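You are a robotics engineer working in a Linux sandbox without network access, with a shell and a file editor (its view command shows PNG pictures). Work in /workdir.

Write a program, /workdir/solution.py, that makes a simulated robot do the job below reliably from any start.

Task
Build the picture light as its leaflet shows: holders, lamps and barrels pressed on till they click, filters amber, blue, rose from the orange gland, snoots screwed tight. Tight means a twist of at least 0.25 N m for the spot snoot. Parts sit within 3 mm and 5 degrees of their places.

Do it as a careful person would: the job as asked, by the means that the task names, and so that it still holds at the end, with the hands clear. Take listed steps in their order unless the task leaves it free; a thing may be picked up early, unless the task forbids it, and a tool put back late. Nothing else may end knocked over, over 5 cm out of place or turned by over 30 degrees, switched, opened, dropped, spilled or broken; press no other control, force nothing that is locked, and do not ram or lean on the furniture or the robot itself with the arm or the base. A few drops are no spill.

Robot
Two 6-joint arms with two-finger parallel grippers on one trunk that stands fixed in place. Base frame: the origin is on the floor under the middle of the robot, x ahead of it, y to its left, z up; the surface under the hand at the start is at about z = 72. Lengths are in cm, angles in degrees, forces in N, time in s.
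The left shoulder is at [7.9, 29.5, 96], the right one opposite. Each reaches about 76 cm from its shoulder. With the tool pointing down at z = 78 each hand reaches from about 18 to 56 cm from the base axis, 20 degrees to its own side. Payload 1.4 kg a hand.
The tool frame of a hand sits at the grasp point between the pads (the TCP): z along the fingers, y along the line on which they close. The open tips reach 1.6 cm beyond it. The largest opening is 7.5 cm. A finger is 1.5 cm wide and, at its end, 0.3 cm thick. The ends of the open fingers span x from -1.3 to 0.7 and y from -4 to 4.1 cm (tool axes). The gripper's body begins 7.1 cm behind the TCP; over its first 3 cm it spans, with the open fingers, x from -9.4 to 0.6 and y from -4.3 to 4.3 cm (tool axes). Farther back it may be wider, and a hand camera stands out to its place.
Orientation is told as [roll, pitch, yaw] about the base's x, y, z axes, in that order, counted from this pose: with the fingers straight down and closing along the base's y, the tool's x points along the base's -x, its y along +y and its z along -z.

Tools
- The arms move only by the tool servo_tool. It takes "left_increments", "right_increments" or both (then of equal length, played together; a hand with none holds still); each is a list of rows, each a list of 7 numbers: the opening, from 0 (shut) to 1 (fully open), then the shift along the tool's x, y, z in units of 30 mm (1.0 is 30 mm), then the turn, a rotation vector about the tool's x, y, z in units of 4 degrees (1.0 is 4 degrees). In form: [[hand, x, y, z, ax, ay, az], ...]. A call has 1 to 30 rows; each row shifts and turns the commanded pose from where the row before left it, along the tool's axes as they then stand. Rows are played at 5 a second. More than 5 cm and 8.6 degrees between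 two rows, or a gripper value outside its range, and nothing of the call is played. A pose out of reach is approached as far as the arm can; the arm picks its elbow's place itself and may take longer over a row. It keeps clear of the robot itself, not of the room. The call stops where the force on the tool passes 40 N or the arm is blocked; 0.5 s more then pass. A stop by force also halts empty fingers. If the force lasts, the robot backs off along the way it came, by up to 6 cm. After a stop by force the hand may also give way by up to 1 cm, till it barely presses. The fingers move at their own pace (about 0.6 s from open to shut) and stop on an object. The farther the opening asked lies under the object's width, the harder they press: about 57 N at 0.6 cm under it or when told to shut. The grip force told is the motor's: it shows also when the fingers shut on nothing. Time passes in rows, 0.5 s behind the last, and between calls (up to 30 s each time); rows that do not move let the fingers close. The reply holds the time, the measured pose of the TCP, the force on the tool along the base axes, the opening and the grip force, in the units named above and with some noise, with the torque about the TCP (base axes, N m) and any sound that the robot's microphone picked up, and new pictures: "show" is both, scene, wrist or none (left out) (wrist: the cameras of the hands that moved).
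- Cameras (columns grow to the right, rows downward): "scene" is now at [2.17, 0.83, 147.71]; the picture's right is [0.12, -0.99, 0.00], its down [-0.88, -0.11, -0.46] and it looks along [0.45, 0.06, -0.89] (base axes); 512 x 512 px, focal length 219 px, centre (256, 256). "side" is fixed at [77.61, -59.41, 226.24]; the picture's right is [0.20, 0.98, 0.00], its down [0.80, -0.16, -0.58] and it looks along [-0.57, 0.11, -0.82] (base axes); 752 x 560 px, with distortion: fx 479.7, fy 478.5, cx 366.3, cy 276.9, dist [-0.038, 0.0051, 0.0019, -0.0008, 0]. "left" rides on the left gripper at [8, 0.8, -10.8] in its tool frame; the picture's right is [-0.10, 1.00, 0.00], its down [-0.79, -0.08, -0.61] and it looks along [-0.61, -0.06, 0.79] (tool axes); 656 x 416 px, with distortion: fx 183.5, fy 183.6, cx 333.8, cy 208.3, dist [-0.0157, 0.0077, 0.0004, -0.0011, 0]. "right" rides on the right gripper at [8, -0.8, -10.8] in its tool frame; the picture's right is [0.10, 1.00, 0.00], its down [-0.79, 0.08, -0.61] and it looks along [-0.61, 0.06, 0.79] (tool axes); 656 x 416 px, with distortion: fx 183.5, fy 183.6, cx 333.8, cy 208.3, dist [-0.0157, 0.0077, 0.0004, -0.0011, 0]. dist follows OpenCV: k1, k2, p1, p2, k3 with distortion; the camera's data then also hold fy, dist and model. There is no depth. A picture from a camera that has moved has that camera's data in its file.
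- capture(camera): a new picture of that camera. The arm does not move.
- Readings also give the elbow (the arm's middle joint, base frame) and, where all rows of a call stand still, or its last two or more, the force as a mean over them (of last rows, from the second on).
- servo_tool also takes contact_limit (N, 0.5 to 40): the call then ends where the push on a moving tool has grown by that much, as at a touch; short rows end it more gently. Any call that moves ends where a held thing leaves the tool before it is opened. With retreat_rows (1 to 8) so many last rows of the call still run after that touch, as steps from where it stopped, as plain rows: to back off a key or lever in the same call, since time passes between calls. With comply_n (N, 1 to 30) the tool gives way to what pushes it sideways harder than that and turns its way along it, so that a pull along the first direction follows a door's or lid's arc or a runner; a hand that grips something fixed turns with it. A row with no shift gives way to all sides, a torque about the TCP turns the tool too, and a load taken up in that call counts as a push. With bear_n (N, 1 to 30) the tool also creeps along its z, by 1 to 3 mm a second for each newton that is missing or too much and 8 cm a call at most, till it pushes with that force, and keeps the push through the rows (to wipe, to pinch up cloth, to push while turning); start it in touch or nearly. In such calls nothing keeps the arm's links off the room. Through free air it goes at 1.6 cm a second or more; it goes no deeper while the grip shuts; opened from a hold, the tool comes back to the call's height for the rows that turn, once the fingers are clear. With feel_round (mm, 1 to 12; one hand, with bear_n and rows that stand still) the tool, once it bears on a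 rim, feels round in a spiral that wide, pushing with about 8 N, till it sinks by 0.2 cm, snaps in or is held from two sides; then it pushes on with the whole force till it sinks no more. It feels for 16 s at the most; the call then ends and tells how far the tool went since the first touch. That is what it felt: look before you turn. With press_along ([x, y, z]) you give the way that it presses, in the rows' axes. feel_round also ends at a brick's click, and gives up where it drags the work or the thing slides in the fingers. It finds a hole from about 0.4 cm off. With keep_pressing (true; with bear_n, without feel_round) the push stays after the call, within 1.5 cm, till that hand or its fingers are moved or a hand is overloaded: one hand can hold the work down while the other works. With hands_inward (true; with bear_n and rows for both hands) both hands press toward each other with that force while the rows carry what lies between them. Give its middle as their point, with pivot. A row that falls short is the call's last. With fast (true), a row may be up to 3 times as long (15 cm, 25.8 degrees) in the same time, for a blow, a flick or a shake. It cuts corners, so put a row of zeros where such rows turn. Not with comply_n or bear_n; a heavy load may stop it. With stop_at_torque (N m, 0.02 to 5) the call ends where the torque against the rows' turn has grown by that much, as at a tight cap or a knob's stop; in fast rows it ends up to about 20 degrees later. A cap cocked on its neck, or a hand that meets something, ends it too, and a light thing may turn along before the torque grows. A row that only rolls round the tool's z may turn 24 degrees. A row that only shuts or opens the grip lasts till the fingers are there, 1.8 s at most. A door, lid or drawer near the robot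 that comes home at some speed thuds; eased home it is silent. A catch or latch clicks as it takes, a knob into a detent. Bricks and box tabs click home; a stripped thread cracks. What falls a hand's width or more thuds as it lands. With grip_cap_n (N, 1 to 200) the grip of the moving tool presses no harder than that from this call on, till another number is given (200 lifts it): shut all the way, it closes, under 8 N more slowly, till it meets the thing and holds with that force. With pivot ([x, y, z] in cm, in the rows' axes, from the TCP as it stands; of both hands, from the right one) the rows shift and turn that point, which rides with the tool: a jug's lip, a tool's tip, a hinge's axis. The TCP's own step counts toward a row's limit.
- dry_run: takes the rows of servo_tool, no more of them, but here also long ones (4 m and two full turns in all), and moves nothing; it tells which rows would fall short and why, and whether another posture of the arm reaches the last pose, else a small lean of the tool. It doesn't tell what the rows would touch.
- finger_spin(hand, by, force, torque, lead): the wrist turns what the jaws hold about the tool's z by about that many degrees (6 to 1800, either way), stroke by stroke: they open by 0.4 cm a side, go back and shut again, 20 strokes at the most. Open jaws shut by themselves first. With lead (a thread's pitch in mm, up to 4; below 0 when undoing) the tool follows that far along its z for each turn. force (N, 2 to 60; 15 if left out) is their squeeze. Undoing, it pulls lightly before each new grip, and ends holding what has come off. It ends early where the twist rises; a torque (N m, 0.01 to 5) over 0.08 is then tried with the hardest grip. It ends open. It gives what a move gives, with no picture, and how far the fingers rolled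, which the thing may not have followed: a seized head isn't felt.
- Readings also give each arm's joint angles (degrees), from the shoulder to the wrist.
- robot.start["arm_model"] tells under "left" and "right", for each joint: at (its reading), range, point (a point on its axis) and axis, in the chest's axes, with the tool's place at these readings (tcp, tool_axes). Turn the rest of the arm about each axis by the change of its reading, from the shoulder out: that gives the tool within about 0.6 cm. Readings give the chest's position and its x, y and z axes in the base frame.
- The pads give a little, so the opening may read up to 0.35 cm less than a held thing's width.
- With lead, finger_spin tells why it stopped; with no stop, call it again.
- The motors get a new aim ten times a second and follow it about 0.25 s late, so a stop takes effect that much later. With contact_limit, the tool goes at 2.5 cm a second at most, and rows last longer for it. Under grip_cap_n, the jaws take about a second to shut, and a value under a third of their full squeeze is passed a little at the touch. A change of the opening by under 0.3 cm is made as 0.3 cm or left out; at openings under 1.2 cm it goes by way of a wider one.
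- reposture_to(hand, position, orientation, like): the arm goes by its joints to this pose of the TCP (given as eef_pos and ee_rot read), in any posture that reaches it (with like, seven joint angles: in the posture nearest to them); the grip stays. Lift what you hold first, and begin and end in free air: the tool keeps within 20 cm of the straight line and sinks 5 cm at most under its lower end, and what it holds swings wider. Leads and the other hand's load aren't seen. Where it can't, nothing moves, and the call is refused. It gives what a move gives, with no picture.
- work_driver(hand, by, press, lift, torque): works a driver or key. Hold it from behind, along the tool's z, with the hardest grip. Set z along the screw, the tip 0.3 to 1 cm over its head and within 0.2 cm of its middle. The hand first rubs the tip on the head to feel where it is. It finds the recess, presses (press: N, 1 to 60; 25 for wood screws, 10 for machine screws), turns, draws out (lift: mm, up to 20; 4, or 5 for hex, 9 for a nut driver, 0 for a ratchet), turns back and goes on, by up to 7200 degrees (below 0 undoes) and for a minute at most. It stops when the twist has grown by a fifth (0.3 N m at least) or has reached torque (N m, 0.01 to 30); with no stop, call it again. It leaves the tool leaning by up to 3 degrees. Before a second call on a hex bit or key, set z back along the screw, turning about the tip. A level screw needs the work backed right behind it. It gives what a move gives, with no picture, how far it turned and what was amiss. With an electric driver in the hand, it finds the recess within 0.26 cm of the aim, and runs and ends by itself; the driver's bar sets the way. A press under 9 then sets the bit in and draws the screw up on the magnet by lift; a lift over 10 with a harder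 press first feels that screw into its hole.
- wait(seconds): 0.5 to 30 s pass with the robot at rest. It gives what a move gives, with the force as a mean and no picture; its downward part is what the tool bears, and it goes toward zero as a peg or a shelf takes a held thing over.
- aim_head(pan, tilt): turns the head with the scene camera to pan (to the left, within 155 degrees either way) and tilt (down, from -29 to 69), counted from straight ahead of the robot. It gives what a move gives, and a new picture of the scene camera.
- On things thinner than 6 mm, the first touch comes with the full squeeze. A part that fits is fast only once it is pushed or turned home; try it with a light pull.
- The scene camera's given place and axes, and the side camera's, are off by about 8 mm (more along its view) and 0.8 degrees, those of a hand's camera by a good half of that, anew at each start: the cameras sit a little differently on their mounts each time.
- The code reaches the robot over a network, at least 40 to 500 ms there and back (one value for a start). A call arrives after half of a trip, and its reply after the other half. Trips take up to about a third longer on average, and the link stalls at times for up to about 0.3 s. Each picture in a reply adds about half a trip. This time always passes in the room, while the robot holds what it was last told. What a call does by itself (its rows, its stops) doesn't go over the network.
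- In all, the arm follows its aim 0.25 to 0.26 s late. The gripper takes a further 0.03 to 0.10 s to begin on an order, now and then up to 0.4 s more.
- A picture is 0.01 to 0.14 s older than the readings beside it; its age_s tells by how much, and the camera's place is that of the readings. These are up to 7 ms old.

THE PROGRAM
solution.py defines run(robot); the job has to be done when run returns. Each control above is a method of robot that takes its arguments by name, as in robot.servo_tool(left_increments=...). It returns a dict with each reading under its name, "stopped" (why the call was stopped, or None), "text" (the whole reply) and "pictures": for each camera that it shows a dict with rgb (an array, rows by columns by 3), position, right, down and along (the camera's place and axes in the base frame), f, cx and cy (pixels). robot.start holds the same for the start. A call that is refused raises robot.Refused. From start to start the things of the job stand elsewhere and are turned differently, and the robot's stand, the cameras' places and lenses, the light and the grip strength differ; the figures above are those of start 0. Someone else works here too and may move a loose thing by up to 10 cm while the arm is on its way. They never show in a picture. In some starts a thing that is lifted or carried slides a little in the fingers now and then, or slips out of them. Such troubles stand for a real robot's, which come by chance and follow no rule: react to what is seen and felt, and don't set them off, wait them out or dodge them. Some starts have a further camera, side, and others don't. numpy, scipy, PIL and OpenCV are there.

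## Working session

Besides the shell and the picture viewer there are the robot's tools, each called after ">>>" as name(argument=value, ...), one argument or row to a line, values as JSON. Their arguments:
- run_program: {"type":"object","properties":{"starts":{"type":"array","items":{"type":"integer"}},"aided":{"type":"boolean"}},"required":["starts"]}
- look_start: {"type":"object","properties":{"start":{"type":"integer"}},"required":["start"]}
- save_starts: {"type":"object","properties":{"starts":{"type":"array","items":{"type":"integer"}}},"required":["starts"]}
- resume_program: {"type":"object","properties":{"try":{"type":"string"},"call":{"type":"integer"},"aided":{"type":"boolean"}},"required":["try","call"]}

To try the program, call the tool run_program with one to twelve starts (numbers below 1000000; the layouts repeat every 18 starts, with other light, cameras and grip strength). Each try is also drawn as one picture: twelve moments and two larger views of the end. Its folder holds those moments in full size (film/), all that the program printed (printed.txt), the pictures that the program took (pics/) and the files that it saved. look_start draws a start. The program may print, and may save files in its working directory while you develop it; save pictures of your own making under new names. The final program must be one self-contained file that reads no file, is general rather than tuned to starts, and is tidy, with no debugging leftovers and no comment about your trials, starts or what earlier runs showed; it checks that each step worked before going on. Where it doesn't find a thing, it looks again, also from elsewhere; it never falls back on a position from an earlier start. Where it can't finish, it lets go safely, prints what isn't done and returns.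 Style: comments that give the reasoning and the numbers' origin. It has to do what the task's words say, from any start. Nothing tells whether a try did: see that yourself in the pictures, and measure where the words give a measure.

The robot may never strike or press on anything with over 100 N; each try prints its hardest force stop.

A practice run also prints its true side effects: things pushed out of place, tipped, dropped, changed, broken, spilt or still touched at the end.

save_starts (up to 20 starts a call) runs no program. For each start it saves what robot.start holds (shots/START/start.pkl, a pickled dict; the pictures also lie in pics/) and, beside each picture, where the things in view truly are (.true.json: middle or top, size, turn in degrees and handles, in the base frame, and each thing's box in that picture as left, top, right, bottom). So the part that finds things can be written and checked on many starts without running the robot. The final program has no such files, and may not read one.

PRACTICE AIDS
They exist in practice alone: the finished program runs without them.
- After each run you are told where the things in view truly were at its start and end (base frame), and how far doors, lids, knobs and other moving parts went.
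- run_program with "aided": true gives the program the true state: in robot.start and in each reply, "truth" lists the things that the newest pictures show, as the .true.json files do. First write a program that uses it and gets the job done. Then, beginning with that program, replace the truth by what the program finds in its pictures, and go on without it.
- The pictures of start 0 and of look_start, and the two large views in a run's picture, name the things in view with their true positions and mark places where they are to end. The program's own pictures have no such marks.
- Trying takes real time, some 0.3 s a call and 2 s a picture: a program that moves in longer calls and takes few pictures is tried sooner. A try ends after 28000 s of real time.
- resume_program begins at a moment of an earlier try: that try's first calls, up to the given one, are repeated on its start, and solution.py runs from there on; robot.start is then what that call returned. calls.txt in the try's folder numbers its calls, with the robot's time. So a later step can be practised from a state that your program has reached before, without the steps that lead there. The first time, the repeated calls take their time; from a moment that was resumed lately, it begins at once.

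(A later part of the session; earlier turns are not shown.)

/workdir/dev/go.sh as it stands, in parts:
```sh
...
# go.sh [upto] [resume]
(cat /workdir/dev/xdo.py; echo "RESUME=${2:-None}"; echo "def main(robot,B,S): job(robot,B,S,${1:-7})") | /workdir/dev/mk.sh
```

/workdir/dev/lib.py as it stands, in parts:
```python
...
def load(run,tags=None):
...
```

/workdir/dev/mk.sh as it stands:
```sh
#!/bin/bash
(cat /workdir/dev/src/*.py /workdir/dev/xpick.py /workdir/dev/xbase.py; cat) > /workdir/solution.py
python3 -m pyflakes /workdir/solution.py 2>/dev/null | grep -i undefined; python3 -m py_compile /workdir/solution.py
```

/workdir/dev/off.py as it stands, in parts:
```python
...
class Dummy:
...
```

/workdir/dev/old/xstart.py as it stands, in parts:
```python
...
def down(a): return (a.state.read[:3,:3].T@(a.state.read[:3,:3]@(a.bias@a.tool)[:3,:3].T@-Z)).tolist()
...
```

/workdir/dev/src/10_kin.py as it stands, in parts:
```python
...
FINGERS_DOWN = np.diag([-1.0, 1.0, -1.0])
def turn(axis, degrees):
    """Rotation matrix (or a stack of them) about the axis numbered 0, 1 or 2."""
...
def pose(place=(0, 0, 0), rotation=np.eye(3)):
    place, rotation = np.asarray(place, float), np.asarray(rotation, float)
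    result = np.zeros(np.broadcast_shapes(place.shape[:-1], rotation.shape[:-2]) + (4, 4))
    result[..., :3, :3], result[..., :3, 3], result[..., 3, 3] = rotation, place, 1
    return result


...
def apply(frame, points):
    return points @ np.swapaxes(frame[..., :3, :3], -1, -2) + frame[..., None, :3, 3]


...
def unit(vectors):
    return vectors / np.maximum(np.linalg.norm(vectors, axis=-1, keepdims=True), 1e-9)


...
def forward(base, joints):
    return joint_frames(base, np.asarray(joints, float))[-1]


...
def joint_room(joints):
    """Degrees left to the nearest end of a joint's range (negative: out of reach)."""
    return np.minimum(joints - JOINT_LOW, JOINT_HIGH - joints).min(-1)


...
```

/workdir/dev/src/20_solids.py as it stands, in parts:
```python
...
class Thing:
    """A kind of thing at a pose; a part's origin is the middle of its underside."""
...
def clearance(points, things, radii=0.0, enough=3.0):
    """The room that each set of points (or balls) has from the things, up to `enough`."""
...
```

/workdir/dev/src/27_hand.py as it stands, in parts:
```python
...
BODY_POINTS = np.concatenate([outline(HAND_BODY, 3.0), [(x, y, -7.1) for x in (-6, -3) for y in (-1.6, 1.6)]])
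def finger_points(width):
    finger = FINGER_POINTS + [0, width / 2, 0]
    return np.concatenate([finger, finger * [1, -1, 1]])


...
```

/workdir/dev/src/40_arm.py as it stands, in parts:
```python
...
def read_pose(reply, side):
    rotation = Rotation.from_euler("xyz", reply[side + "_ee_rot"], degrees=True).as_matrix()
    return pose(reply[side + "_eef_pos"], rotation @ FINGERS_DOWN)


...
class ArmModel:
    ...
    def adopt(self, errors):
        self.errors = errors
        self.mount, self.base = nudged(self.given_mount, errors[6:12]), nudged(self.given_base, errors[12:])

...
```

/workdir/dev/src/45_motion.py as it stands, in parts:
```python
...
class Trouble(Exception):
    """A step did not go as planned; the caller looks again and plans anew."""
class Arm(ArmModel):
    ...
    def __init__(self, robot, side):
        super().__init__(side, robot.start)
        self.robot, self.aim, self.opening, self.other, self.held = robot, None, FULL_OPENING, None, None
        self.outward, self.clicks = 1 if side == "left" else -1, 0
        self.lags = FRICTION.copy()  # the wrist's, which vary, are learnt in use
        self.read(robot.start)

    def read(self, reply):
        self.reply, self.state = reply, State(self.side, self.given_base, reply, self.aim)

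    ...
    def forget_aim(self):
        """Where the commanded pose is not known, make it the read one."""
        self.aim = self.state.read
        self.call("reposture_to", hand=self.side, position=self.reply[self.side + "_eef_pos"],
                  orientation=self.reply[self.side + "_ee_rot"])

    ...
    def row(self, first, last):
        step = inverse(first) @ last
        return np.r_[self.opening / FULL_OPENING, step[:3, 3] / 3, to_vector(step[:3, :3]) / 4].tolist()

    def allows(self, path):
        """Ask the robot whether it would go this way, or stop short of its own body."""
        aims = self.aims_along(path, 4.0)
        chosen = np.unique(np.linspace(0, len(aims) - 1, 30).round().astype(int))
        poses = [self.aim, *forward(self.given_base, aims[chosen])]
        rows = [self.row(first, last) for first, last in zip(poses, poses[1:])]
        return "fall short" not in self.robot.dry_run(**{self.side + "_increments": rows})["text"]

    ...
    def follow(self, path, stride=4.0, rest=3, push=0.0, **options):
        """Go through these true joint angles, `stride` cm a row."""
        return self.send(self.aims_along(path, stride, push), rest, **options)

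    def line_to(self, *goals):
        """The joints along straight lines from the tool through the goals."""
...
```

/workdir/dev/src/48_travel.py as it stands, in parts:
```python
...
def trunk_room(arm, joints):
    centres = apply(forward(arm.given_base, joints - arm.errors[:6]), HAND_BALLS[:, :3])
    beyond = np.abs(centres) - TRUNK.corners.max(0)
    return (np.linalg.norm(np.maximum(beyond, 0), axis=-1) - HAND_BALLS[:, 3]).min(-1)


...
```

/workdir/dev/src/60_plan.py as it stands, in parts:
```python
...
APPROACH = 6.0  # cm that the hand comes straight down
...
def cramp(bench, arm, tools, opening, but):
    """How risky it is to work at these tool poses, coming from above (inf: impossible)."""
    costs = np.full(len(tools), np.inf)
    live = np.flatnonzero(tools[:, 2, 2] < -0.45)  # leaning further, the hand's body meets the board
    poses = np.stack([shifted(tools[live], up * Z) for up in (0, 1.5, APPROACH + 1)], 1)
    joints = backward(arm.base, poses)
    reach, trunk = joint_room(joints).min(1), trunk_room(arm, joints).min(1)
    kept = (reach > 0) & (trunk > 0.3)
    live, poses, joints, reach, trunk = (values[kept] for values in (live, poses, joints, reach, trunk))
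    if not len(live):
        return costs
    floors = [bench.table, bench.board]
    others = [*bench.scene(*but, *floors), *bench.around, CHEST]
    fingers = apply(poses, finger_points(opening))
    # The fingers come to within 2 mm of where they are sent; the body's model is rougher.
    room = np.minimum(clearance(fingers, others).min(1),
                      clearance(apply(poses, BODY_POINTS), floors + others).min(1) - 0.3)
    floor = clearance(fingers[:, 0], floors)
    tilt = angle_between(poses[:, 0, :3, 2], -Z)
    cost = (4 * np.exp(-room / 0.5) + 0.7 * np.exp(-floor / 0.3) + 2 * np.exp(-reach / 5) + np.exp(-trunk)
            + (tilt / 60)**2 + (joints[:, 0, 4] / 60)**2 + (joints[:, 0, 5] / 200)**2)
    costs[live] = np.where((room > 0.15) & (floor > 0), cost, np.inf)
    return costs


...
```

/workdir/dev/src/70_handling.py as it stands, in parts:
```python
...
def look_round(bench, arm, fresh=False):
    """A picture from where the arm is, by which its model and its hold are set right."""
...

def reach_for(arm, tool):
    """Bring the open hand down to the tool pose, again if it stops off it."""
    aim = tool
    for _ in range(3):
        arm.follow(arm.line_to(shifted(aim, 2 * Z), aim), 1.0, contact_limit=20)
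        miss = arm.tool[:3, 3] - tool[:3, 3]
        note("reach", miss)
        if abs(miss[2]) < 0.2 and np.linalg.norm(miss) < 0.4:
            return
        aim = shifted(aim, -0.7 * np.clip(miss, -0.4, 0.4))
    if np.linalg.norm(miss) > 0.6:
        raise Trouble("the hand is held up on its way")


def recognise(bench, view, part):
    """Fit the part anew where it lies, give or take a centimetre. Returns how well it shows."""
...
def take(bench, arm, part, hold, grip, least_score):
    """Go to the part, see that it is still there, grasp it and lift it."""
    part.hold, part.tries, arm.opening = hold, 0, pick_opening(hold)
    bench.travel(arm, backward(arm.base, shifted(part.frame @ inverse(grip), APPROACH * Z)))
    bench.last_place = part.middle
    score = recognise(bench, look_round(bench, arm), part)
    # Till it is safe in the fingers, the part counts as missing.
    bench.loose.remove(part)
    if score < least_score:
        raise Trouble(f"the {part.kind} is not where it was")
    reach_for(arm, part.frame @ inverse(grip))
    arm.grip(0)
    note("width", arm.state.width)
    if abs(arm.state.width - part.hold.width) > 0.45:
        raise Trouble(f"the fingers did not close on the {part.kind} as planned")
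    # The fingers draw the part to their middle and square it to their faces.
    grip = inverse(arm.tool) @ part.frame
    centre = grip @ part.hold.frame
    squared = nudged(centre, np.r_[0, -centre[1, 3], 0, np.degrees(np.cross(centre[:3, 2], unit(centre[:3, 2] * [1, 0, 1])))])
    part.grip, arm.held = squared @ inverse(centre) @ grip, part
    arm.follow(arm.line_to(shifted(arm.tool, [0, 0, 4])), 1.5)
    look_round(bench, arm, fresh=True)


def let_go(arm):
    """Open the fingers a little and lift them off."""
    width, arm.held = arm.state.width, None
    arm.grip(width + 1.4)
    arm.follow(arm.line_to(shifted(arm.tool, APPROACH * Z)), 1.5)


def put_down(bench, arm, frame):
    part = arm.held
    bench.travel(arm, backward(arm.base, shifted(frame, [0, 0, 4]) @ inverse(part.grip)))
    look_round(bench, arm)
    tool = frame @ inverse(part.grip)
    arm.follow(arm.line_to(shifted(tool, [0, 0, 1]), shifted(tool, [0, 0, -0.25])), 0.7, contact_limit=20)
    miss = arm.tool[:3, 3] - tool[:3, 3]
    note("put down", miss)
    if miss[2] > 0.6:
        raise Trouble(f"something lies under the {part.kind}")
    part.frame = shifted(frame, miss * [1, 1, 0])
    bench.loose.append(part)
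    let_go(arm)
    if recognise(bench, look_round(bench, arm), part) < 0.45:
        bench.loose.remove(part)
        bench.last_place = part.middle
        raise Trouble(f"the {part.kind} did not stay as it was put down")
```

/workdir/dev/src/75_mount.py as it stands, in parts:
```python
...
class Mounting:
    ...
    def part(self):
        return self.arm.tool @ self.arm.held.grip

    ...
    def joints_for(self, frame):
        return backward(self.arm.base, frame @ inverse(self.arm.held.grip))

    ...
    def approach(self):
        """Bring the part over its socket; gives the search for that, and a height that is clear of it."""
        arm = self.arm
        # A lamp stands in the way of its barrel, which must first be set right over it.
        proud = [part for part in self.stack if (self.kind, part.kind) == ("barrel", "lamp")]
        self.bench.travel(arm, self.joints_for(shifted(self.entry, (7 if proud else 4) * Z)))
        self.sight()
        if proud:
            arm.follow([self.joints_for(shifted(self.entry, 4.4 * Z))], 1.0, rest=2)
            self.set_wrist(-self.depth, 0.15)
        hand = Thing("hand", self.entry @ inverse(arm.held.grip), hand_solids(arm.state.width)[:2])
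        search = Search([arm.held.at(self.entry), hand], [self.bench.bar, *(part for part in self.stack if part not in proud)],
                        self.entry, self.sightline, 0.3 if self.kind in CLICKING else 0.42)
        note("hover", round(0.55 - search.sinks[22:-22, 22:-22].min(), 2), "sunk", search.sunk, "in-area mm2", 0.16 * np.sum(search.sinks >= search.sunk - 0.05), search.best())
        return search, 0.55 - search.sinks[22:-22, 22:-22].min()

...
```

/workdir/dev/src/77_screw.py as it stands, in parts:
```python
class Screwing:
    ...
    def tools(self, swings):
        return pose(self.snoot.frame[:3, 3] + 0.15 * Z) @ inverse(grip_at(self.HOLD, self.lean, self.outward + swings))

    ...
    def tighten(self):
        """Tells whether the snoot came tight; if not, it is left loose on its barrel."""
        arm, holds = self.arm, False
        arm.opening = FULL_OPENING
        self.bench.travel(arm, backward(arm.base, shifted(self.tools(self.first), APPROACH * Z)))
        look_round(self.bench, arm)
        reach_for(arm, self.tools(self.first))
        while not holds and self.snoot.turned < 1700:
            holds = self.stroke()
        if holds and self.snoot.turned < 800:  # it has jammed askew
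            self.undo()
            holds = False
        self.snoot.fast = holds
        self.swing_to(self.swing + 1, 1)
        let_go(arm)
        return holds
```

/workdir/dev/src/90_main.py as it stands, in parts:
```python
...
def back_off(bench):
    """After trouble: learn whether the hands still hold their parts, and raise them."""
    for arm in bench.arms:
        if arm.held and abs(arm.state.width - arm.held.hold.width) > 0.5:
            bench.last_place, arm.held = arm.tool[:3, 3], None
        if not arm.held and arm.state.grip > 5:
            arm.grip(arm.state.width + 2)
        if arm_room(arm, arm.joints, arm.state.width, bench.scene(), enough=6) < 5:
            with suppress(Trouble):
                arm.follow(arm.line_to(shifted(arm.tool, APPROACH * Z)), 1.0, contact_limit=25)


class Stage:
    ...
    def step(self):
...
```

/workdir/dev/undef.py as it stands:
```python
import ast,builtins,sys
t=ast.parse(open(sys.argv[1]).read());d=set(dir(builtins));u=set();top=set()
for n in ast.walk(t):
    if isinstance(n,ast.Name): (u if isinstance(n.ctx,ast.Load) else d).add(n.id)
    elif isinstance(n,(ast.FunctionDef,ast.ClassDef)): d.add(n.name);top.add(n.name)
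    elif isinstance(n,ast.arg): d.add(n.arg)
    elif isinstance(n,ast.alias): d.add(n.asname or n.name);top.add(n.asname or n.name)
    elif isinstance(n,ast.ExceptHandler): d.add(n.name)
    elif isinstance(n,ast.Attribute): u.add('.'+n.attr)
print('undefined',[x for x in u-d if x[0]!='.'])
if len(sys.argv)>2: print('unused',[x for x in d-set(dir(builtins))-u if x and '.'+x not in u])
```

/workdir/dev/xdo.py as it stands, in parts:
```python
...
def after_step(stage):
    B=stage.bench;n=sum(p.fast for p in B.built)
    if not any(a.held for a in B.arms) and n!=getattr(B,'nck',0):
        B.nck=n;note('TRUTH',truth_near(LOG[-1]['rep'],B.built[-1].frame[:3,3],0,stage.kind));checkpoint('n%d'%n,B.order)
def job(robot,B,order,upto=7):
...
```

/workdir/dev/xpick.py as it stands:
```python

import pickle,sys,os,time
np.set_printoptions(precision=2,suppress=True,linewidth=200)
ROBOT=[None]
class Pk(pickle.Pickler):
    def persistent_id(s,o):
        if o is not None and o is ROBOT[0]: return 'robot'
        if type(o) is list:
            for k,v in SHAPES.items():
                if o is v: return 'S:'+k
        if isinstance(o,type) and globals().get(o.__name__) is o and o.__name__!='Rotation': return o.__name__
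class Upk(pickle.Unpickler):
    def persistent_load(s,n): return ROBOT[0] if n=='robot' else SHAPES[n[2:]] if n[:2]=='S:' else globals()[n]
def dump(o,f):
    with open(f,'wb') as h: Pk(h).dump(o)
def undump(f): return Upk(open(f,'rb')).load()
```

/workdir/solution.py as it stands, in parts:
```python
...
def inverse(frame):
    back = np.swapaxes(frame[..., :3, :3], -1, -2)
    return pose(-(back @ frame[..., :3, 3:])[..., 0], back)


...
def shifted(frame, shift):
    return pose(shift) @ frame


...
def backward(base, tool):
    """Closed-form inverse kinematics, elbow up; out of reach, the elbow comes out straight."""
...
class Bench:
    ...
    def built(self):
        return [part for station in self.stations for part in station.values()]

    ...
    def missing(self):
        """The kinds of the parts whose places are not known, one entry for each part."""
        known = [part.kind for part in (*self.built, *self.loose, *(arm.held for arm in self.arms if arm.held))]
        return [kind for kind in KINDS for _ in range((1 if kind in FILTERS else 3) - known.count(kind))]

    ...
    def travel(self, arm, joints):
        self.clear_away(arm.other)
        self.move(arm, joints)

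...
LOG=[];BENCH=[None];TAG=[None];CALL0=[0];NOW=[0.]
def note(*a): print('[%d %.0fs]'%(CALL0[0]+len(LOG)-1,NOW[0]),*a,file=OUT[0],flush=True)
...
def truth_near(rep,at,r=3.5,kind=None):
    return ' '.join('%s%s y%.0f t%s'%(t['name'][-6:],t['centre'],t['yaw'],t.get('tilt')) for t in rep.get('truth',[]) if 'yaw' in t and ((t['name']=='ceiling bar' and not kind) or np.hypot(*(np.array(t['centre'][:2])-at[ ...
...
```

>>> resume_program(
  try="033_start36",
  call=121,
  aided=true,
)

```text
start 36: the program ran to its end; ended at 504 s after 499 calls; force stops 0; side effects: none; picture: runs/034_start36/film.png
truly, at the start (base frame, cm): ceiling bar middle [34.9, 5.8, 74.5], turned -89.0 degrees; amber filter middle [19.8, 2.1, 73.9], turned -14.0 degrees; blue filter middle [21.2, -6.7, 73.9], turned 89.0 degrees; rose filter middle [45.9, 1.7, 73.9], turned -91.0 degrees; lamp holder middle [22.2, -23.4, 76.2], turned -104.0 degrees; spot lamp middle [47.1, 29.6, 75.0], turned 62.0 degrees; spot barrel middle [18.5, -14.5, 75.7], turned 82.0 degrees; spot snoot middle [19.5, 43.2, 75.0], turned 11.0 degrees; lamp holder middle [45.6, -9.6, 76.2], turned -64.0 degrees; spot lamp middle [25.7, 22.6, 75.0], turned 7.0 degrees; spot barrel middle [35.8, -20.1, 75.7], turned 172.0 degrees; spot snoot middle [46.1, 18.2, 75.0], turned 43.0 degrees; lamp holder middle [40.8, -38.0, 73.9], turned 178.0 degrees; spot lamp middle [21.7, 16.5, 75.0], turned 169.0 degrees; spot barrel middle [46.1, -23.7, 75.7], turned -113.0 degrees; spot snoot middle [36.0, 36.7, 75.0], turned 105.0 degrees
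truly, at the end (base frame, cm): ceiling bar middle [34.9, 5.8, 74.5], turned -89.0 degrees; amber filter middle [19.8, 2.1, 73.9], turned -14.0 degrees; blue filter middle [21.2, -6.7, 73.9], turned 89.0 degrees; rose filter middle [45.9, 1.7, 73.9], turned -91.0 degrees; lamp holder middle [22.2, -23.4, 76.2], turned -104.0 degrees; spot lamp middle [47.1, 29.6, 75.0], turned 62.0 degrees; spot barrel middle [18.5, -14.5, 75.7], turned 82.0 degrees; spot snoot middle [19.5, 43.2, 75.0], turned 11.0 degrees; lamp holder middle [35.2, -6.1, 77.6], turned -88.0 degrees; spot lamp middle [25.7, 22.6, 75.0], turned 7.0 degrees; spot barrel middle [35.8, -20.1, 75.7], turned 172.0 degrees; spot snoot middle [46.1, 18.2, 75.0], turned 43.0 degrees; lamp holder middle [40.8, -38.0, 73.9], turned 178.0 degrees; spot lamp middle [21.7, 16.5, 75.0], turned 169.0 degrees; spot barrel middle [46.1, -23.7, 75.7], turned -113.0 degrees; spot snoot middle [36.0, 36.7, 75.0], turned 105.0 degrees
```

```bash
cd /workdir; f=runs/034_start36/out.txt; head -24 $f | cut -c1-190; echo ...; grep -E "FETCH|TROUB|MOUNT|stop|GAVE|real|Error|seen" $f | tail -n +3| cut -c1-150 | head -40
```

```text
[121 0s] FETCH holder [45.8  -9.58 76.03] tilt 0 slot 2 right cost 0.1 lean 5.0 width 4.9
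[126 208s] seen [0.75] [-0.02 -0.01 -0.  ] [ 0.02 -0.08  0.04]
[127 213s] reach [-0.16 -0.15 -0.13]
[128 214s] width 4.89
[130 216s] held holder [0.84 0.8 ] lean 4.4 moved [-0.07 -0.01  0.01]
[130 216s] MOUNT holder 2 cost 0.1 spin 180
[133 219s] held holder [1.02 0.95] lean 4.3 moved [-0.01  0.01  0.03]
[133 219s] bar 0.96
[133 219s] hover 0.68 sunk 0.3 in-area mm2 4.48 [0. 0. 0.]
[137 225s] held holder [0.89 0.82] lean 4.3 moved [-0.    0.   -0.01]
[137 225s] bar 0.96
[138 227s] peck 0 aim [0. 0. 0.] reached [ 0.56 -0.36 -3.25] chance 0.84 holder[35.0, -6.2, 78.4] y-88 t3
[139 229s] straight [-0.03 -0.22  0.  ] [-0.02  0.04  0.56] [-3.25 -3.3   5.35]
[140 230s] press 14 [-0.12  0.06  0.38] [ 0.77 -0.05 10.91] False
[141 232s] press 22 [-0.1  -0.04  0.06] [-0.89 -0.8  18.34] False
[142 234s]   | servo_tool heard: snap
[142 234s] press 28 [-0.15 -0.12 -0.17] [ 0.22 -0.13 23.34] True
[143 235s] unloaded [-0.   -0.05 -0.02] [-1.16 -0.07  0.9 ]
[145 240s] TRUTH 
[145 240s] CHECKPOINT n1 call 145
[145 240s] FETCH holder [ 22.36 -23.19  76.12] tilt 0 slot 1 right cost 1.1 lean 5.0 width 4.9
[148 245s] seen [0.78] [ 0.03  0.05 -0.03] [ 0.09 -0.05 -0.38]
[151 249s] TROUBLE a pose was out of reach
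[197 266s] on socket? 0 0.25
...
[130 216s] MOUNT holder 2 cost 0.1 spin 180
[145 240s] FETCH holder [ 22.36 -23.19  76.12] tilt 0 slot 1 right cost 1.1 lean 5.0 width 4.9
[148 245s] seen [0.78] [ 0.03  0.05 -0.03] [ 0.09 -0.05 -0.38]
[151 249s] TROUBLE a pose was out of reach
[197 266s] FETCH holder [ 22.4  -23.19  76.12] tilt 0 slot 1 right cost 1.2 lean 5.0 width 4.9
[200 273s] seen [0.75] [ 0.05 -0.08 -0.05] [ 0.03  0.01 -2.03]
[203 277s] TROUBLE a pose was out of reach
[249 294s] FETCH holder [ 22.41 -23.18  76.14] tilt 0 slot 1 right cost 1.2 lean 5.0 width 4.9
[252 301s] seen [0.75] [ 0.03 -0.09 -0.05] [ 0.03  0.02 -1.88]
[255 305s] TROUBLE a pose was out of reach
[301 322s] FETCH holder [ 22.41 -23.18  76.14] tilt 0 slot 1 right cost 1.2 lean 5.0 width 4.9
[304 329s] seen [0.75] [-0.04 -0.05 -0.04] [ 0.06 -0.01 -1.94]
[307 333s] TROUBLE a pose was out of reach
[353 350s] FETCH holder [ 22.41 -23.2   76.1 ] tilt 0 slot 1 right cost 1.2 lean 5.0 width 4.9
[356 357s] seen [0.76] [ 0.04 -0.04 -0.05] [ 0.05 -0.01 -2.3 ]
[359 361s] TROUBLE a pose was out of reach
[405 378s] FETCH holder [ 22.41 -23.19  76.12] tilt 0 slot 1 right cost 1.2 lean 5.0 width 4.9
[408 385s] seen [0.75] [ 0.03 -0.07 -0.05] [ 0.03  0.01 -1.22]
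[411 389s] TROUBLE a pose was out of reach
[457 406s] FETCH holder [ 22.41 -23.19  76.14] tilt 0 slot 1 right cost 1.2 lean 5.0 width 4.9
[460 413s] seen [0.74] [ 0.05 -0.07 -0.05] [ 0.05 -0.   -2.07]
[463 417s] TROUBLE a pose was out of reach
[509 434s] FETCH holder [ 22.41 -23.19  76.12] tilt 0 slot 1 right cost 1.2 lean 5.0 width 4.9
[512 441s] seen [0.74] [ 0.04 -0.07 -0.05] [ 0.04  0.01 -1.79]
[515 444s] TROUBLE a pose was out of reach
[561 462s] FETCH holder [ 22.41 -23.19  76.11] tilt 0 slot 1 right cost 1.2 lean 5.0 width 4.9
[564 469s] seen [0.75] [ 0.04 -0.05 -0.05] [ 0.05 -0.   -2.19]
[567 472s] TROUBLE a pose was out of reach
[613 490s] FETCH holder [ 22.41 -23.19  76.11] tilt 0 slot 1 right cost 1.2 lean 5.0 width 4.9
[616 496s] seen [0.75] [ 0.04 -0.06 -0.05] [ 0.04  0.02 -2.05]
[619 500s] TROUBLE a pose was out of reach
[620 504s] GAVE UP holder
[620 504s] real 380 cpu 64
```

```bash
cd /workdir; grep -E "^\[(14[6-9]|15[0-9]|16[0-9]) " runs/034_start36/out.txt | grep "|" | cut -c1-330 | head -5; python3 - <<'E'
import pickle,collections
L=pickle.load(open('/workdir/runs/034_start36/log.pkl','rb'))
print(L[28]['fn'],L[28]['rep']['text'][:700]);print([e['fn'][0] for e in L[30:77]].count('d'),''.join(e['fn'][0] for e in L[24:80]))
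print(collections.Counter(e['rep']['text'][-160:] for e in L[30:77] if e['fn']=='dry_run').most_common(2))
E
```

```text
servo_tool time_s: 247.2
left_eef_pos: [23.72, 38.35, 104.67]
left_ee_rot: [-0.3, -20.7, 25.1]
left_contact_force: [1.1, 0.2, -0.1]
left_torque: [0.0, -0.06, 0.06]
left_width: 7.51
left_grip_force: 0.1
left_joint angles: [-25.5, -23.5, 0.0, 107.6, 75.2, 89.6, -0.4]
left_elbow: [-1.7, 26.3, 120.18]
right_eef_pos: [22.12, -24.11, 81.99]
right_ee_rot: [-0.5, -2.9, 69.1]
right_contact_force: [-0.6, -1.7, 2.3]
right_torque: [0.02, 0.06, 0.07]
right_width: 7.1
right_grip_force: 0.0
right_joint angles: [28.2, -4.6, 0.0, 148.1, 34.1, 88.5, -40.9]
right_elbow: [5.9, -30.11, 122.28]
right hand out of reach, approached as far as the arm can: row 5 (row 5: the arm would meet the robot's body; short by 0.6 cm and 0
39 sdscsrrsdscdddddddddddddddddddddddddddddddddddddscdscdsc
[('rt by 1.0 cm and 1.0 degrees; no clear posture reaches the last pose from here; it does with the tool turned by [-14.0, -4.0, -2.0] degrees about the base axes)', 4), ('every row is in reach', 3)]
```

```bash
cd /workdir; cat > dev/sub.py <<'E'
def sub(p,*pairs):
    s=open('/workdir/dev/src/'+p).read()
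    for a,b in pairs:
        assert a in s,(p,a); s=s.replace(a,b)
    open('/workdir/dev/src/'+p,'w').write(s)
E
python3 - <<'E'
exec(open('dev/sub.py').read())
sub('45_motion.py',('''        self.outward, self.clicks = 1 if side == "left" else -1, 0
''','''        self.outward, self.clicks = 1 if side == "left" else -1, 0
        self.task, self.failed = None, []  # the tool pose that it now works at, and those where work failed
'''))
sub('60_plan.py',('+ np.exp(-trunk)\n','+ 4 * np.exp(-trunk)\n'),
('''    costs[live] = np.where((room''','''    for step in (inverse(failed) @ poses[:, 0] for failed in arm.failed):
        cost += 4 * np.exp(-np.sum(step[:, :3, 3]**2, 1) / 9 - (3 - np.trace(step[:, :3, :3], axis1=1, axis2=2)) / 0.2)
    costs[live] = np.where((room'''))
sub('70_handling.py',('''    bench.travel(arm, backward(arm.base, shifted(part.frame @ inverse(grip), APPROACH * Z)))
    bench.last_place = part.middle
    score = recognise(bench, look_round(bench, arm), part)
    # Till it is safe in the fingers, the part counts as missing.
    bench.loose.remove(part)
''','''    go_above(bench, arm, part.frame @ inverse(grip), APPROACH)
    score = recognise(bench, look_round(bench, arm), part)
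    # Till it is safe in the fingers, the part counts as missing.
    bench.loose.remove(part)
    bench.last_place = part.middle
'''),('''def reach_for(''','''def go_above(bench, arm, tool, height):
    """Travel to a height over the tool pose, and make sure that the robot would go on down."""
    arm.task = tool
    bench.travel(arm, backward(arm.base, shifted(tool, height * Z)))
    if not arm.allows(arm.line_to(shifted(tool, -0.2 * Z))):
        raise Trouble("the robot will not take its hand there")


def reach_for('''),('''    bench.travel(arm, backward(arm.base, shifted(frame, [0, 0, 4]) @ inverse(part.grip)))
''','''    go_above(bench, arm, frame @ inverse(part.grip), 4)
'''),('''    arm.follow(arm.line_to(shifted(arm.tool, [0, 0, 4])), 1.5)
''','''    arm.follow(arm.line_to(shifted(arm.tool, [0, 0, 4])), 1.5)
    arm.task = bench.last_place = None
'''),('''    arm.follow(arm.line_to(shifted(arm.tool, APPROACH * Z)), 1.5)
''','''    arm.follow(arm.line_to(shifted(arm.tool, APPROACH * Z)), 1.5)
    arm.task = None
'''))
sub('75_mount.py',('''        self.bench.travel(arm, self.joints_for(shifted(self.entry, (7 if proud else 4) * Z)))
''','''        go_above(self.bench, arm, self.entry @ inverse(arm.held.grip), 7 if proud else 4)
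'''))
sub('77_screw.py',('''        self.bench.travel(arm, backward(arm.base, shifted(self.tools(self.first), APPROACH * Z)))
''','''        go_above(self.bench, arm, self.tools(self.first), APPROACH)
'''))
sub('90_main.py',('''    for arm in bench.arms:
        if arm.held and abs(''','''    for arm in bench.arms:
        arm.failed, arm.task = arm.failed + [arm.task] * (arm.task is not None), None
        if arm.held and abs('''))
E
echo "Arm.task=None;Arm.failed=[]" >> dev/xdo.py; python3 - <<'E'
s=open('/workdir/dev/xdo.py').read()
s=s.replace("B.nck=n;note('TRUTH',truth_near(LOG[-1]['rep'],B.built[-1].frame[:3,3],0,stage.kind));","B.nck=n;")
open('/workdir/dev/xdo.py','w').write(s)
E
dev/go.sh 7 "'034_start36/n1'"; python3 dev/undef.py solution.py
```

```text
undefined []
```

>>> resume_program(
  try="034_start36",
  call=145,
  aided=true,
)

```text
start 36: the program ran to its end; ended at 1058 s after 344 calls; force stops 0; side effects: none; picture: runs/035_start36/film.png
truly, at the start (base frame, cm): ceiling bar middle [34.9, 5.8, 74.5], turned -89.0 degrees; amber filter middle [19.8, 2.1, 73.9], turned -14.0 degrees; blue filter middle [21.2, -6.7, 73.9], turned 89.0 degrees; rose filter middle [45.9, 1.7, 73.9], turned -91.0 degrees; lamp holder middle [22.2, -23.4, 76.2], turned -104.0 degrees; spot lamp middle [47.1, 29.6, 75.0], turned 62.0 degrees; spot barrel middle [18.5, -14.5, 75.7], turned 82.0 degrees; spot snoot middle [19.5, 43.2, 75.0], turned 11.0 degrees; lamp holder middle [45.6, -9.6, 76.2], turned -64.0 degrees; spot lamp middle [25.7, 22.6, 75.0], turned 7.0 degrees; spot barrel middle [35.8, -20.1, 75.7], turned 172.0 degrees; spot snoot middle [46.1, 18.2, 75.0], turned 43.0 degrees; lamp holder middle [40.8, -38.0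, 73.9], turned 178.0 degrees; spot lamp middle [21.7, 16.5, 75.0], turned 169.0 degrees; spot barrel middle [46.1, -23.7, 75.7], turned -113.0 degrees; spot snoot middle [36.0, 36.7, 75.0], turned 105.0 degrees
truly, at the end (base frame, cm): ceiling bar middle [34.0, 5.9, 74.5], turned -86.0 degrees; amber filter middle [19.8, 2.1, 73.9], turned -14.0 degrees; blue filter middle [21.2, -6.7, 73.9], turned 89.0 degrees; rose filter middle [45.9, 1.7, 73.9], turned -91.0 degrees; lamp holder middle [34.1, 5.0, 77.7], turned 95.0 degrees; spot lamp middle [47.1, 29.6, 75.0], turned 62.0 degrees; spot snoot middle [19.5, 43.2, 75.0], turned 11.0 degrees; lamp holder middle [34.9, -6.0, 77.6], turned -86.0 degrees; spot lamp middle [25.7, 22.6, 75.0], turned 7.0 degrees; spot barrel middle [35.8, -20.1, 75.7], turned 172.0 degrees; spot snoot middle [46.1, 18.2, 75.0], turned 43.0 degrees; lamp holder middle [41.6, 41.1, 76.2], turned -113.0 degrees; spot lamp middle [21.7, 16.5, 75.0], turned 169.0 degrees; spot barrel middle [46.1, -23.7, 75.7], turned -113.0 degrees; spot snoot middle [36.4, 37.0, 75.0], turned 106.0 degrees; leaflet middle [62.4, 27.0, 85.3], turned -90.0 degrees
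```

```bash
cd /workdir; f=runs/035_start36/out.txt; grep -vE "held|bar 0|straight|unloaded|snap|reach \[" $f | cut -c1-140 | awk 'NR<62'
```

```text
[145 0s] FETCH holder [ 22.36 -23.19  76.12] tilt 0 slot 1 right cost 2.7 lean 5.0 width 4.9
[148 245s] TROUBLE the robot will not take its hand there
[149 249s] FETCH holder [ 22.36 -23.19  76.12] tilt 0 slot 1 right cost 3.1 lean -5.0 width 4.9
[153 256s] seen [0.76] [ 0.05  0.04 -0.02] [-0.06 -0.1   0.55]
[155 262s] width 4.86
[157 263s] MOUNT holder 1 cost 2.4 spin 0
[162 273s] hover 0.69 sunk 0.3 in-area mm2 4.48 [0. 0. 0.]
[169 284s] peck 0 aim [0. 0. 0.] reached [ 0.33  0.91 -0.65] chance 0.36 holder[34.7, 4.9, 78.6] y93 t4
[171 288s] press 14 [-0.12 -0.04  0.37] [ 0.   -0.82 10.26] False
[172 289s] press 22 [-0.31 -0.03 -0.11] [ 0.73  0.37 16.86] True
[175 295s] CHECKPOINT n2 call 175
[175 295s] FETCH holder [ 40.78 -37.8   73.78] tilt 67 slot 0 right cost 6.2 lean -65.0 width 4.9
[179 318s] seen [0.67] [ 0.    0.04 -0.06] [ 0.02 -0.02  0.25]
[181 324s] width 4.91
[183 326s] stop? 5.9 inf [ 27.   -16.35  74.03] 68
[188 333s] put down [-0.64 -0.38 -0.04]
[191 337s] seen [0.78] [-0.16  0.12 -0.07] [-0.13 -0.01  1.09]
[191 337s] FETCH holder [ 26.25 -19.36  75.08] tilt 67 slot 0 right cost 3.0 lean 35.0 width 4.9
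[196 346s] seen [0.77] [-0.1   0.11 -0.06] [-0.07 -0.   -0.35]
[199 356s] width 4.91
[201 358s] MOUNT holder 0 cost 2.3 spin 180
[205 365s] hover 0.69 sunk 0.3 in-area mm2 4.48 [0.   0.04 0.  ]
[214 379s] peck 0 aim [0.  0.4 0. ] reached [-1.5  -0.47 -0.39] chance 0.17 holder[34.6, 15.7, 78.6] y-89 t4
[219 386s] TROUBLE a pose was out of reach
[220 390s] stop? 5.7 5.8 [ 20.6  -20.24  74.03] 68
[225 415s] put down [-0.63  0.06 -0.06]
[228 420s] seen [0.77] [-0.04 -0.01 -0.05] [-0.06 -0.05 -0.26]
[228 420s] FETCH holder [ 21.87 -22.15  75.1 ] tilt 67 slot 0 right cost 6.8 lean 35.0 width 4.9
[232 439s] seen [0.76] [-0.01 -0.   -0.03] [-0.    0.02  0.02]
[257 464s] on socket? 0 0.09
[266 502s] lying? [ 21.97 -22.14  73.2 ] 0.77 holder 0.85 ('holder', 68)
[266 502s] FETCH holder [ 21.95 -22.14  74.95] tilt 68 slot 0 right cost 10.9 lean 35.0 width 4.9
[270 531s] seen [0.77] [-0.05  0.03  0.  ] [-0.09 -0.02 -0.18]
[307 556s] on socket? 0 0.18
[316 595s] lying? [ 21.97 -22.14  73.2 ] 0.77 holder 0.86 ('holder', 68)
[316 595s] FETCH holder [ 21.94 -22.14  74.95] tilt 68 slot 0 right cost 12.6 lean 65.0 width 4.9
[320 624s] seen [0.77] [ 0.06  0.02 -0.01] [-0.03 -0.03  0.18]
[324 638s] width 4.89
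[326 640s] stop? 9.6 inf [23.02  7.41 74.03] 68
[331 650s] put down [0.46 0.01 0.26]
[334 654s] seen [0.79] [-0.02 -0.17  0.06] [-0.03  0.07 -2.25]
[334 654s] FETCH holder [25.48  9.13 75.2 ] tilt 68 slot 0 left cost 4.7 lean 35.0 width 4.9
[340 682s] seen [0.76] [-0.1  -0.02 -0.03] [ 0.08 -0.07 -1.04]
[353 711s] on socket? 0 0.16
[362 742s] lying? [25.43  9.24 73.2 ] 0.86 holder 0.87 ('holder', 67)
[362 742s] FETCH holder [25.54  9.28 74.95] tilt 67 slot 0 left cost 7.5 lean -65.0 width 4.9
[366 776s] TROUBLE the robot will not take its hand there
[367 780s] FETCH holder [25.54  9.28 74.95] tilt 67 slot 0 left cost 8.6 lean 75.0 width 4.9
[372 808s] seen [0.71] [-0.   -0.01  0.02] [ 0.02 -0.05  1.58]
[375 818s] width 4.89
[377 820s] stop? 7.3 inf [22.49 39.81 74.03] 68
[382 828s] put down [-0.66 -0.08 -0.33]
[385 834s] seen [0.7] [-0.26  0.17 -0.05] [-0.06 -0.08  1.84]
[385 834s] FETCH holder [23.57 38.02 75.1 ] tilt 67 slot 0 left cost 3.3 lean 35.0 width 4.9
[389 838s] seen [0.73] [ 0.05  0.02 -0.03] [-0.1  -0.11  0.1 ]
[402 863s] on socket? 0 -0.0
[411 899s] lying? [23.65 37.99 73.2 ] 0.81 holder 0.84 ('holder', 67)
[411 899s] FETCH holder [23.66 38.02 75.08] tilt 67 slot 0 left cost 6.9 lean 35.0 width 4.9
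[415 930s] seen [0.67] [ 0.08  0.02 -0.02] [-0.03 -0.06  0.41]
[418 940s] width 4.89
[420 941s] MOUNT holder 0 cost 1.1 spin 180
```

```bash
cd /workdir; f=runs/035_start36/out.txt; grep -E "TROUBLE|\| " $f | grep -v snap| sed -E 's/servo_tool //; s/hand out of reach, approached as far as the arm can//' | cut -c1-170 | head -24; grep -E "^\[(17[0-4]|4[2-9][0-9]) " $f | cut -c1-150 | tail -n 26
```

```text
[148 245s] TROUBLE the robot will not take its hand there
[219 386s] TROUBLE a pose was out of reach
[235 451s] TROUBLE the hand is held up on its way
[273 542s] TROUBLE the hand is held up on its way
[343 693s] TROUBLE the hand is held up on its way
[366 776s] TROUBLE the robot will not take its hand there
[392 850s] TROUBLE the hand is held up on its way
[456 997s] TROUBLE a pose was out of reach
[461 1003s] TROUBLE the bar is not where it was
[481 1031s] TROUBLE the bar is not where it was
[453 994s] straight [ 0.81 -0.28  0.  ] [ 0.34 -0.26  0.44] [ 3.4  -0.78  3.33]
[456 997s] TROUBLE a pose was out of reach
[457 1001s] stop? 6.0 5.1 [42.38 41.19 73.2 ] 0
[457 1001s] MOUNT holder 0 cost 5.1 spin 180
[461 1003s] held holder [0.77 0.78] lean 35.3 moved [ 0.1   0.06 -0.07]
[461 1003s] bar 0.26
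[461 1003s] TROUBLE the bar is not where it was
[461 1003s] stop? 6.0 inf [42.38 41.19 73.2 ] 0
[465 1007s] held holder [0.84 0.78] lean 35.2 moved [-0.02 -0.02  0.  ]
[466 1010s] put down [ 0.02  0.03 -0.12]
[469 1014s] seen [0.73] [-0.4  -0.02 -0.04] [ 0.02 -0.03  3.89]
[469 1014s] FETCH holder [42.   41.2  76.13] tilt 0 slot 0 left cost 0.3 lean 5.0 width 4.9
[473 1019s] seen [0.74] [-0.09 -0.   -0.  ] [ 0.06  0.08 -2.06]
[474 1023s] reach [-0.21 -0.01 -0.16]
[475 1025s] width 4.89
[477 1027s] held holder [0.83 0.84] lean 2.5 moved [-0.16  0.15  0.01]
[477 1027s] MOUNT holder 0 cost 0.2 spin 180
[481 1031s] held holder [0.96 0.92] lean 2.4 moved [-0.01  0.02  0.02]
[481 1031s] bar 0.15
[481 1031s] TROUBLE the bar is not where it was
[481 1031s] GAVE UP holder
[481 1031s] stop? 5.7 inf [42.38 41.19 73.2 ] 0
[485 1050s] held holder [0.87 0.79] lean 2.3 moved [-0.   -0.01 -0.02]
[486 1053s] put down [-0.29 -0.03  0.09]
[489 1058s] seen [0.73] [-0.22 -0.11 -0.01] [-0.03 -0.01  1.54]
[489 1058s] real 1212 cpu 323
```

```bash
cd /workdir; f=runs/035_start36/out.txt; grep -E "^\[(23[3-5]|27[1-3]|34[1-3]|39[0-2]|41[67]|19[78]) .*reach" $f | cut -c1-100 | tr '\n' ' '; python3 - <<'E'
import pickle,numpy as np
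L=pickle.load(open('/workdir/runs/035_start36/log.pkl','rb'));last=None;print()
for i,e in enumerate(L):
    t=e['rep']['text']
    if e['fn']!='dry_run' and 'out of reach' in t: print(i+145,t[t.index('out of reach')+45:][:200],[e['rep'][s+'_joint angles'] for s in('left','right') if s+'_increments' in e['kw']])
    for b in e['rep'].get('truth',[]):
        if b['name']=='ceiling bar' and (b['centre'],b['yaw'])!=last: last=(b['centre'],b['yaw']);print('bar',i+145,last,e['rep'].get('left_contact_force'),e['rep'].get('right_contact_force'))
for i in (233,234,235,341,342,390):
    e=L[i-145];s='left' if 'left_increments' in e['kw'] else 'right';r=e['rep'];print(i,r[s+'_eef_pos'],e['aim'][s][:3,3].round(2),r[s+'_contact_force'],r[s+'_joint angles'])
E
```

```text
[197 350s] reach [-0.6   0.07 -0.08] [198 355s] reach [-0.36  0.02 -0.  ] [233 443s] reach [-0.6   0.12  0.01] [234 447s] reach [ 0.48 -0.05 -0.08] [235 451s] reach [-0.67  0.03  0.08] [271 535s] reach [-0.79  0.09 -0.01] [272 539s] reach [ 0.42 -0.06 -0.05] [273 542s] reach [-0.82  0.08  0.01] [341 686s] reach [-0.6   0.2   0.73] [342 690s] reach [ 0.9  -0.37  0.71] [343 693s] reach [-0.3   0.29  0.69] [390 842s] reach [-0.59  0.15  0.14] [391 846s] reach [ 0.59 -0.03 -0.07] [392 850s] reach [-0.74  0.06  0.17] [416 934s] reach [0.18 0.04 0.91] [417 938s] reach [0.16 0.01 0.04] 
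bar 145 ([34.9, 5.8, 74.5], -89.0) [1.1, -0.2, 0.8] [-1.1, -0.8, -2.6]
217 n: row 3 (row 3: the arm would meet the robot's body; short by 0.7 cm and 1.0 degrees)
right joints allow a turn about the tool's z of: [0.0, -180.0]
chest position: [-0.01, 0.02, 96.01]
chest axes: [ [[65.4, 61.2, 0.0, 53.6, 50.1, 122.9, 54.8]]
bar 220 ([34.6, 5.8, 74.5], -88.0) [-0.9, 0.4, 0.5] [-0.7, -1.3, -3.7]
454 n: row 3 (row 3: the arm would meet the robot's body; short by 1.2 cm and 2.0 degrees)
right_eef_pos: [23.32, -39.12, 104.54]
right_ee_rot: [-4.6, -20.0, -21.9]
right_contact_force: [1.6, -0.1, -0.1]
 [[28.0, 9.6, 0.0, 145.2, -6.7, 95.3, 7.3]]
bar 457 ([34.0, 5.9, 74.5], -86.0) [-0.9, -0.4, -2.2] [-0.4, -1.4, 0.2]
233 [21.49, -23.54, 76.31] [ 21.18 -23.68  75.83] [0.0, -0.3, 2.4] [-3.6, 36.8, 0.0, 131.1, 40.0, 72.0, 33.1]
234 [22.62, -23.72, 76.21] [ 22.97 -24.03  75.72] [-3.0, 0.4, 2.2] [-3.9, 37.2, 0.0, 129.1, 40.4, 72.2, 33.0]
235 [21.44, -23.64, 76.4] [ 21.21 -23.76  75.96] [0.9, 0.5, 2.5] [-3.9, 36.4, 0.0, 131.3, 40.1, 72.1, 33.0]
341 [25.35, 10.5, 77.37] [25.09 10.63 75.96] [-1.7, 1.1, 12.0] [19.8, 38.4, 0.0, 121.8, 34.2, 57.6, 51.2]
342 [26.85, 9.92, 77.33] [26.8   9.92 75.9 ] [-3.1, 1.3, 10.8] [19.8, 39.4, 0.0, 119.0, 34.4, 57.7, 52.7]
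390 [23.58, 36.96, 76.86] [23.23 36.64 76.18] [-0.1, 0.9, 3.3] [5.6, 38.2, 0.0, 127.6, 41.0, 114.7, -25.2]
```

```bash
cd /workdir; (cat dev/xdo.py; cat <<'E'
def main(robot,B,S):
    import re
    rng=np.random.default_rng(int(robot.start['right_eef_pos'][0]*100));D=[]
    for a in B.arms: a.forget_aim()
    B.bar.frame=B.board.frame=pose([40,0,0])
    for a in B.arms: a.follow([np.array([25.0*a.outward,-22,106,75,0,0])])
    n=0
    while n<420:
        a=B.arms[n%2];R=turn(2,rng.uniform(-180,180))@turn(1,rng.uniform(-63,63))@turn(0,rng.normal(0,5))@FINGERS_DOWN
        p0=np.array([rng.uniform(28,50),rng.uniform(-25,50)*a.outward,rng.uniform(72,96)]);d=unit(np.array([-1,rng.normal(0,.3),-rng.uniform(0,1)**2*2]))
        T=pose(p0+np.arange(0,22,1.)[:,None]*d,R);J=backward(a.given_base,T);ok=(joint_room(J)>0)&(T[:,2,3]>66)
        k=len(ok) if ok.all() else ok.argmin()
        if k<6 or trunk_room(a,J[0])<2 or trunk_room(a,J[k-1])>6: continue
        q=a.state.joints;mid=np.array([J[0,0],0,100,55,0,J[0,5]]);path=np.r_[np.linspace(q,mid,5)[1:],np.linspace(mid,J[0],6)[1:]]
        P=[a.aim,*forward(a.given_base,path),*T[1:k]]
        t=robot.dry_run(**{a.side+'_increments':[a.row(x,y) for x,y in zip(P,P[1:])]})['text'];D.append((a.side,a.given_base,T[:k],t));n+=1
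    pickle.dump(D,open('probe.pkl','wb'))
E
) | dev/mk.sh; python3 - <<'E'
exec(open('/workdir/dev/off.py').read())
L=pickle.load(open('/workdir/runs/035_start36/log.pkl','rb'))
ROBOT[0]=Dummy(0);_,B,_=undump('/workdir/runs/035_start36/n2.ck')
for i in (341,416):
    e=[e for e in L[:i-145] if 'state' in e][-1];S=e['state'];a=B.arms[0];a.adopt(S['errors']['left']);a.base=S['base']['left'];a.aim=L[i-145]['aim']['left'];a.read(L[i-145]['rep'])
    print(i,a.state.force,[(k,round(float(clearance(apply(a.tool,P),[Thing(k,f)])),1),n) for k,f in S['things'] for n,P in (('fing',finger_points(7.1)),('body',BODY_POINTS)) if clearance(apply(a.tool,P),[Thing(k,f)])<1.2])
# resting lags
for run in ('035_start36','030_start0','033_start38','033_start41','033_start43'):
    L=pickle.load(open('/workdir/runs/%s/log.pkl'%run,'rb'))
    for s in('left','right'):
        base=B.arms[s=='right'].given_base;R=[];prev=None
        for e in L:
            if 'left_eef_pos' not in e['rep']: continue
            q=backward(base,read_pose(e['rep'],s))
            if s+'_increments' in e['kw'] and e['aim'].get(s) is not None and prev is not None and not e['rep']['stopped'] and np.abs(np.array(e['kw'][s+'_increments'][-1][1:])).max()<1e-6 and abs(e['rep'][s+'_contact_force'][2])<5:
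                R.append(np.where(np.abs(q-prev)>1.5,np.abs(backward(base,e['aim'][s])-q),np.nan))
            prev=q
        if len(R)>8: print(run[-7:],s[0],np.nanmedian(R,0),np.nanpercentile(R,85,0)-np.nanpercentile(R,15,0))
E
```

```text
341 [-1.92  0.84 10.88] [('bar', 1.0, 'fing'), ('lamp', 0.9, 'fing'), ('holder', 0.3, 'fing')]
416 [-3.48 -0.97  8.29] [('board', 1.0, 'fing'), ('snoot', 0.5, 'fing'), ('snoot', 1.2, 'body'), ('holder', 1.0, 'fing')]
start36 l [0.4  0.96 0.81 0.72 0.51 0.52] [0.32 0.6  0.75 0.87 0.4  0.56]
start36 r [0.3  0.88 0.66 0.8  0.51 0.78] [0.58 0.75 0.98 0.67 0.67 1.14]
_start0 l [0.15 1.22 0.95 0.81 0.48 0.47] [0.29 0.89 0.95 0.72 0.23 0.28]
_start0 r [0.07 0.86 0.73 0.74 0.64 0.51] [0.19 0.49 0.33 0.54 0.42 0.01]
start38 l [0.28 1.07 0.71 0.62 0.58 0.66] [0.33 0.44 0.7  0.68 0.18 0.26]
start38 r [0.36 1.35 0.83 0.75 0.55 0.62] [0.37 0.57 0.52 0.45 0.29 0.34]
start41 l [0.33 1.09 0.97 0.65 0.8  0.65] [0.39 0.43 1.1  0.63 0.27 0.34]
start41 r [0.37 0.95 0.8  0.61 0.47 0.7 ] [0.43 0.57 0.59 0.38 0.21 0.22]
start43 l [0.3  1.29 1.14 0.61 0.68 0.6 ] [0.29 0.84 1.15 0.61 0.29 0.36]
start43 r [0.28 1.07 0.8  0.61 0.62 0.66] [0.33 0.87 0.76 0.48 0.26 0.33]
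```

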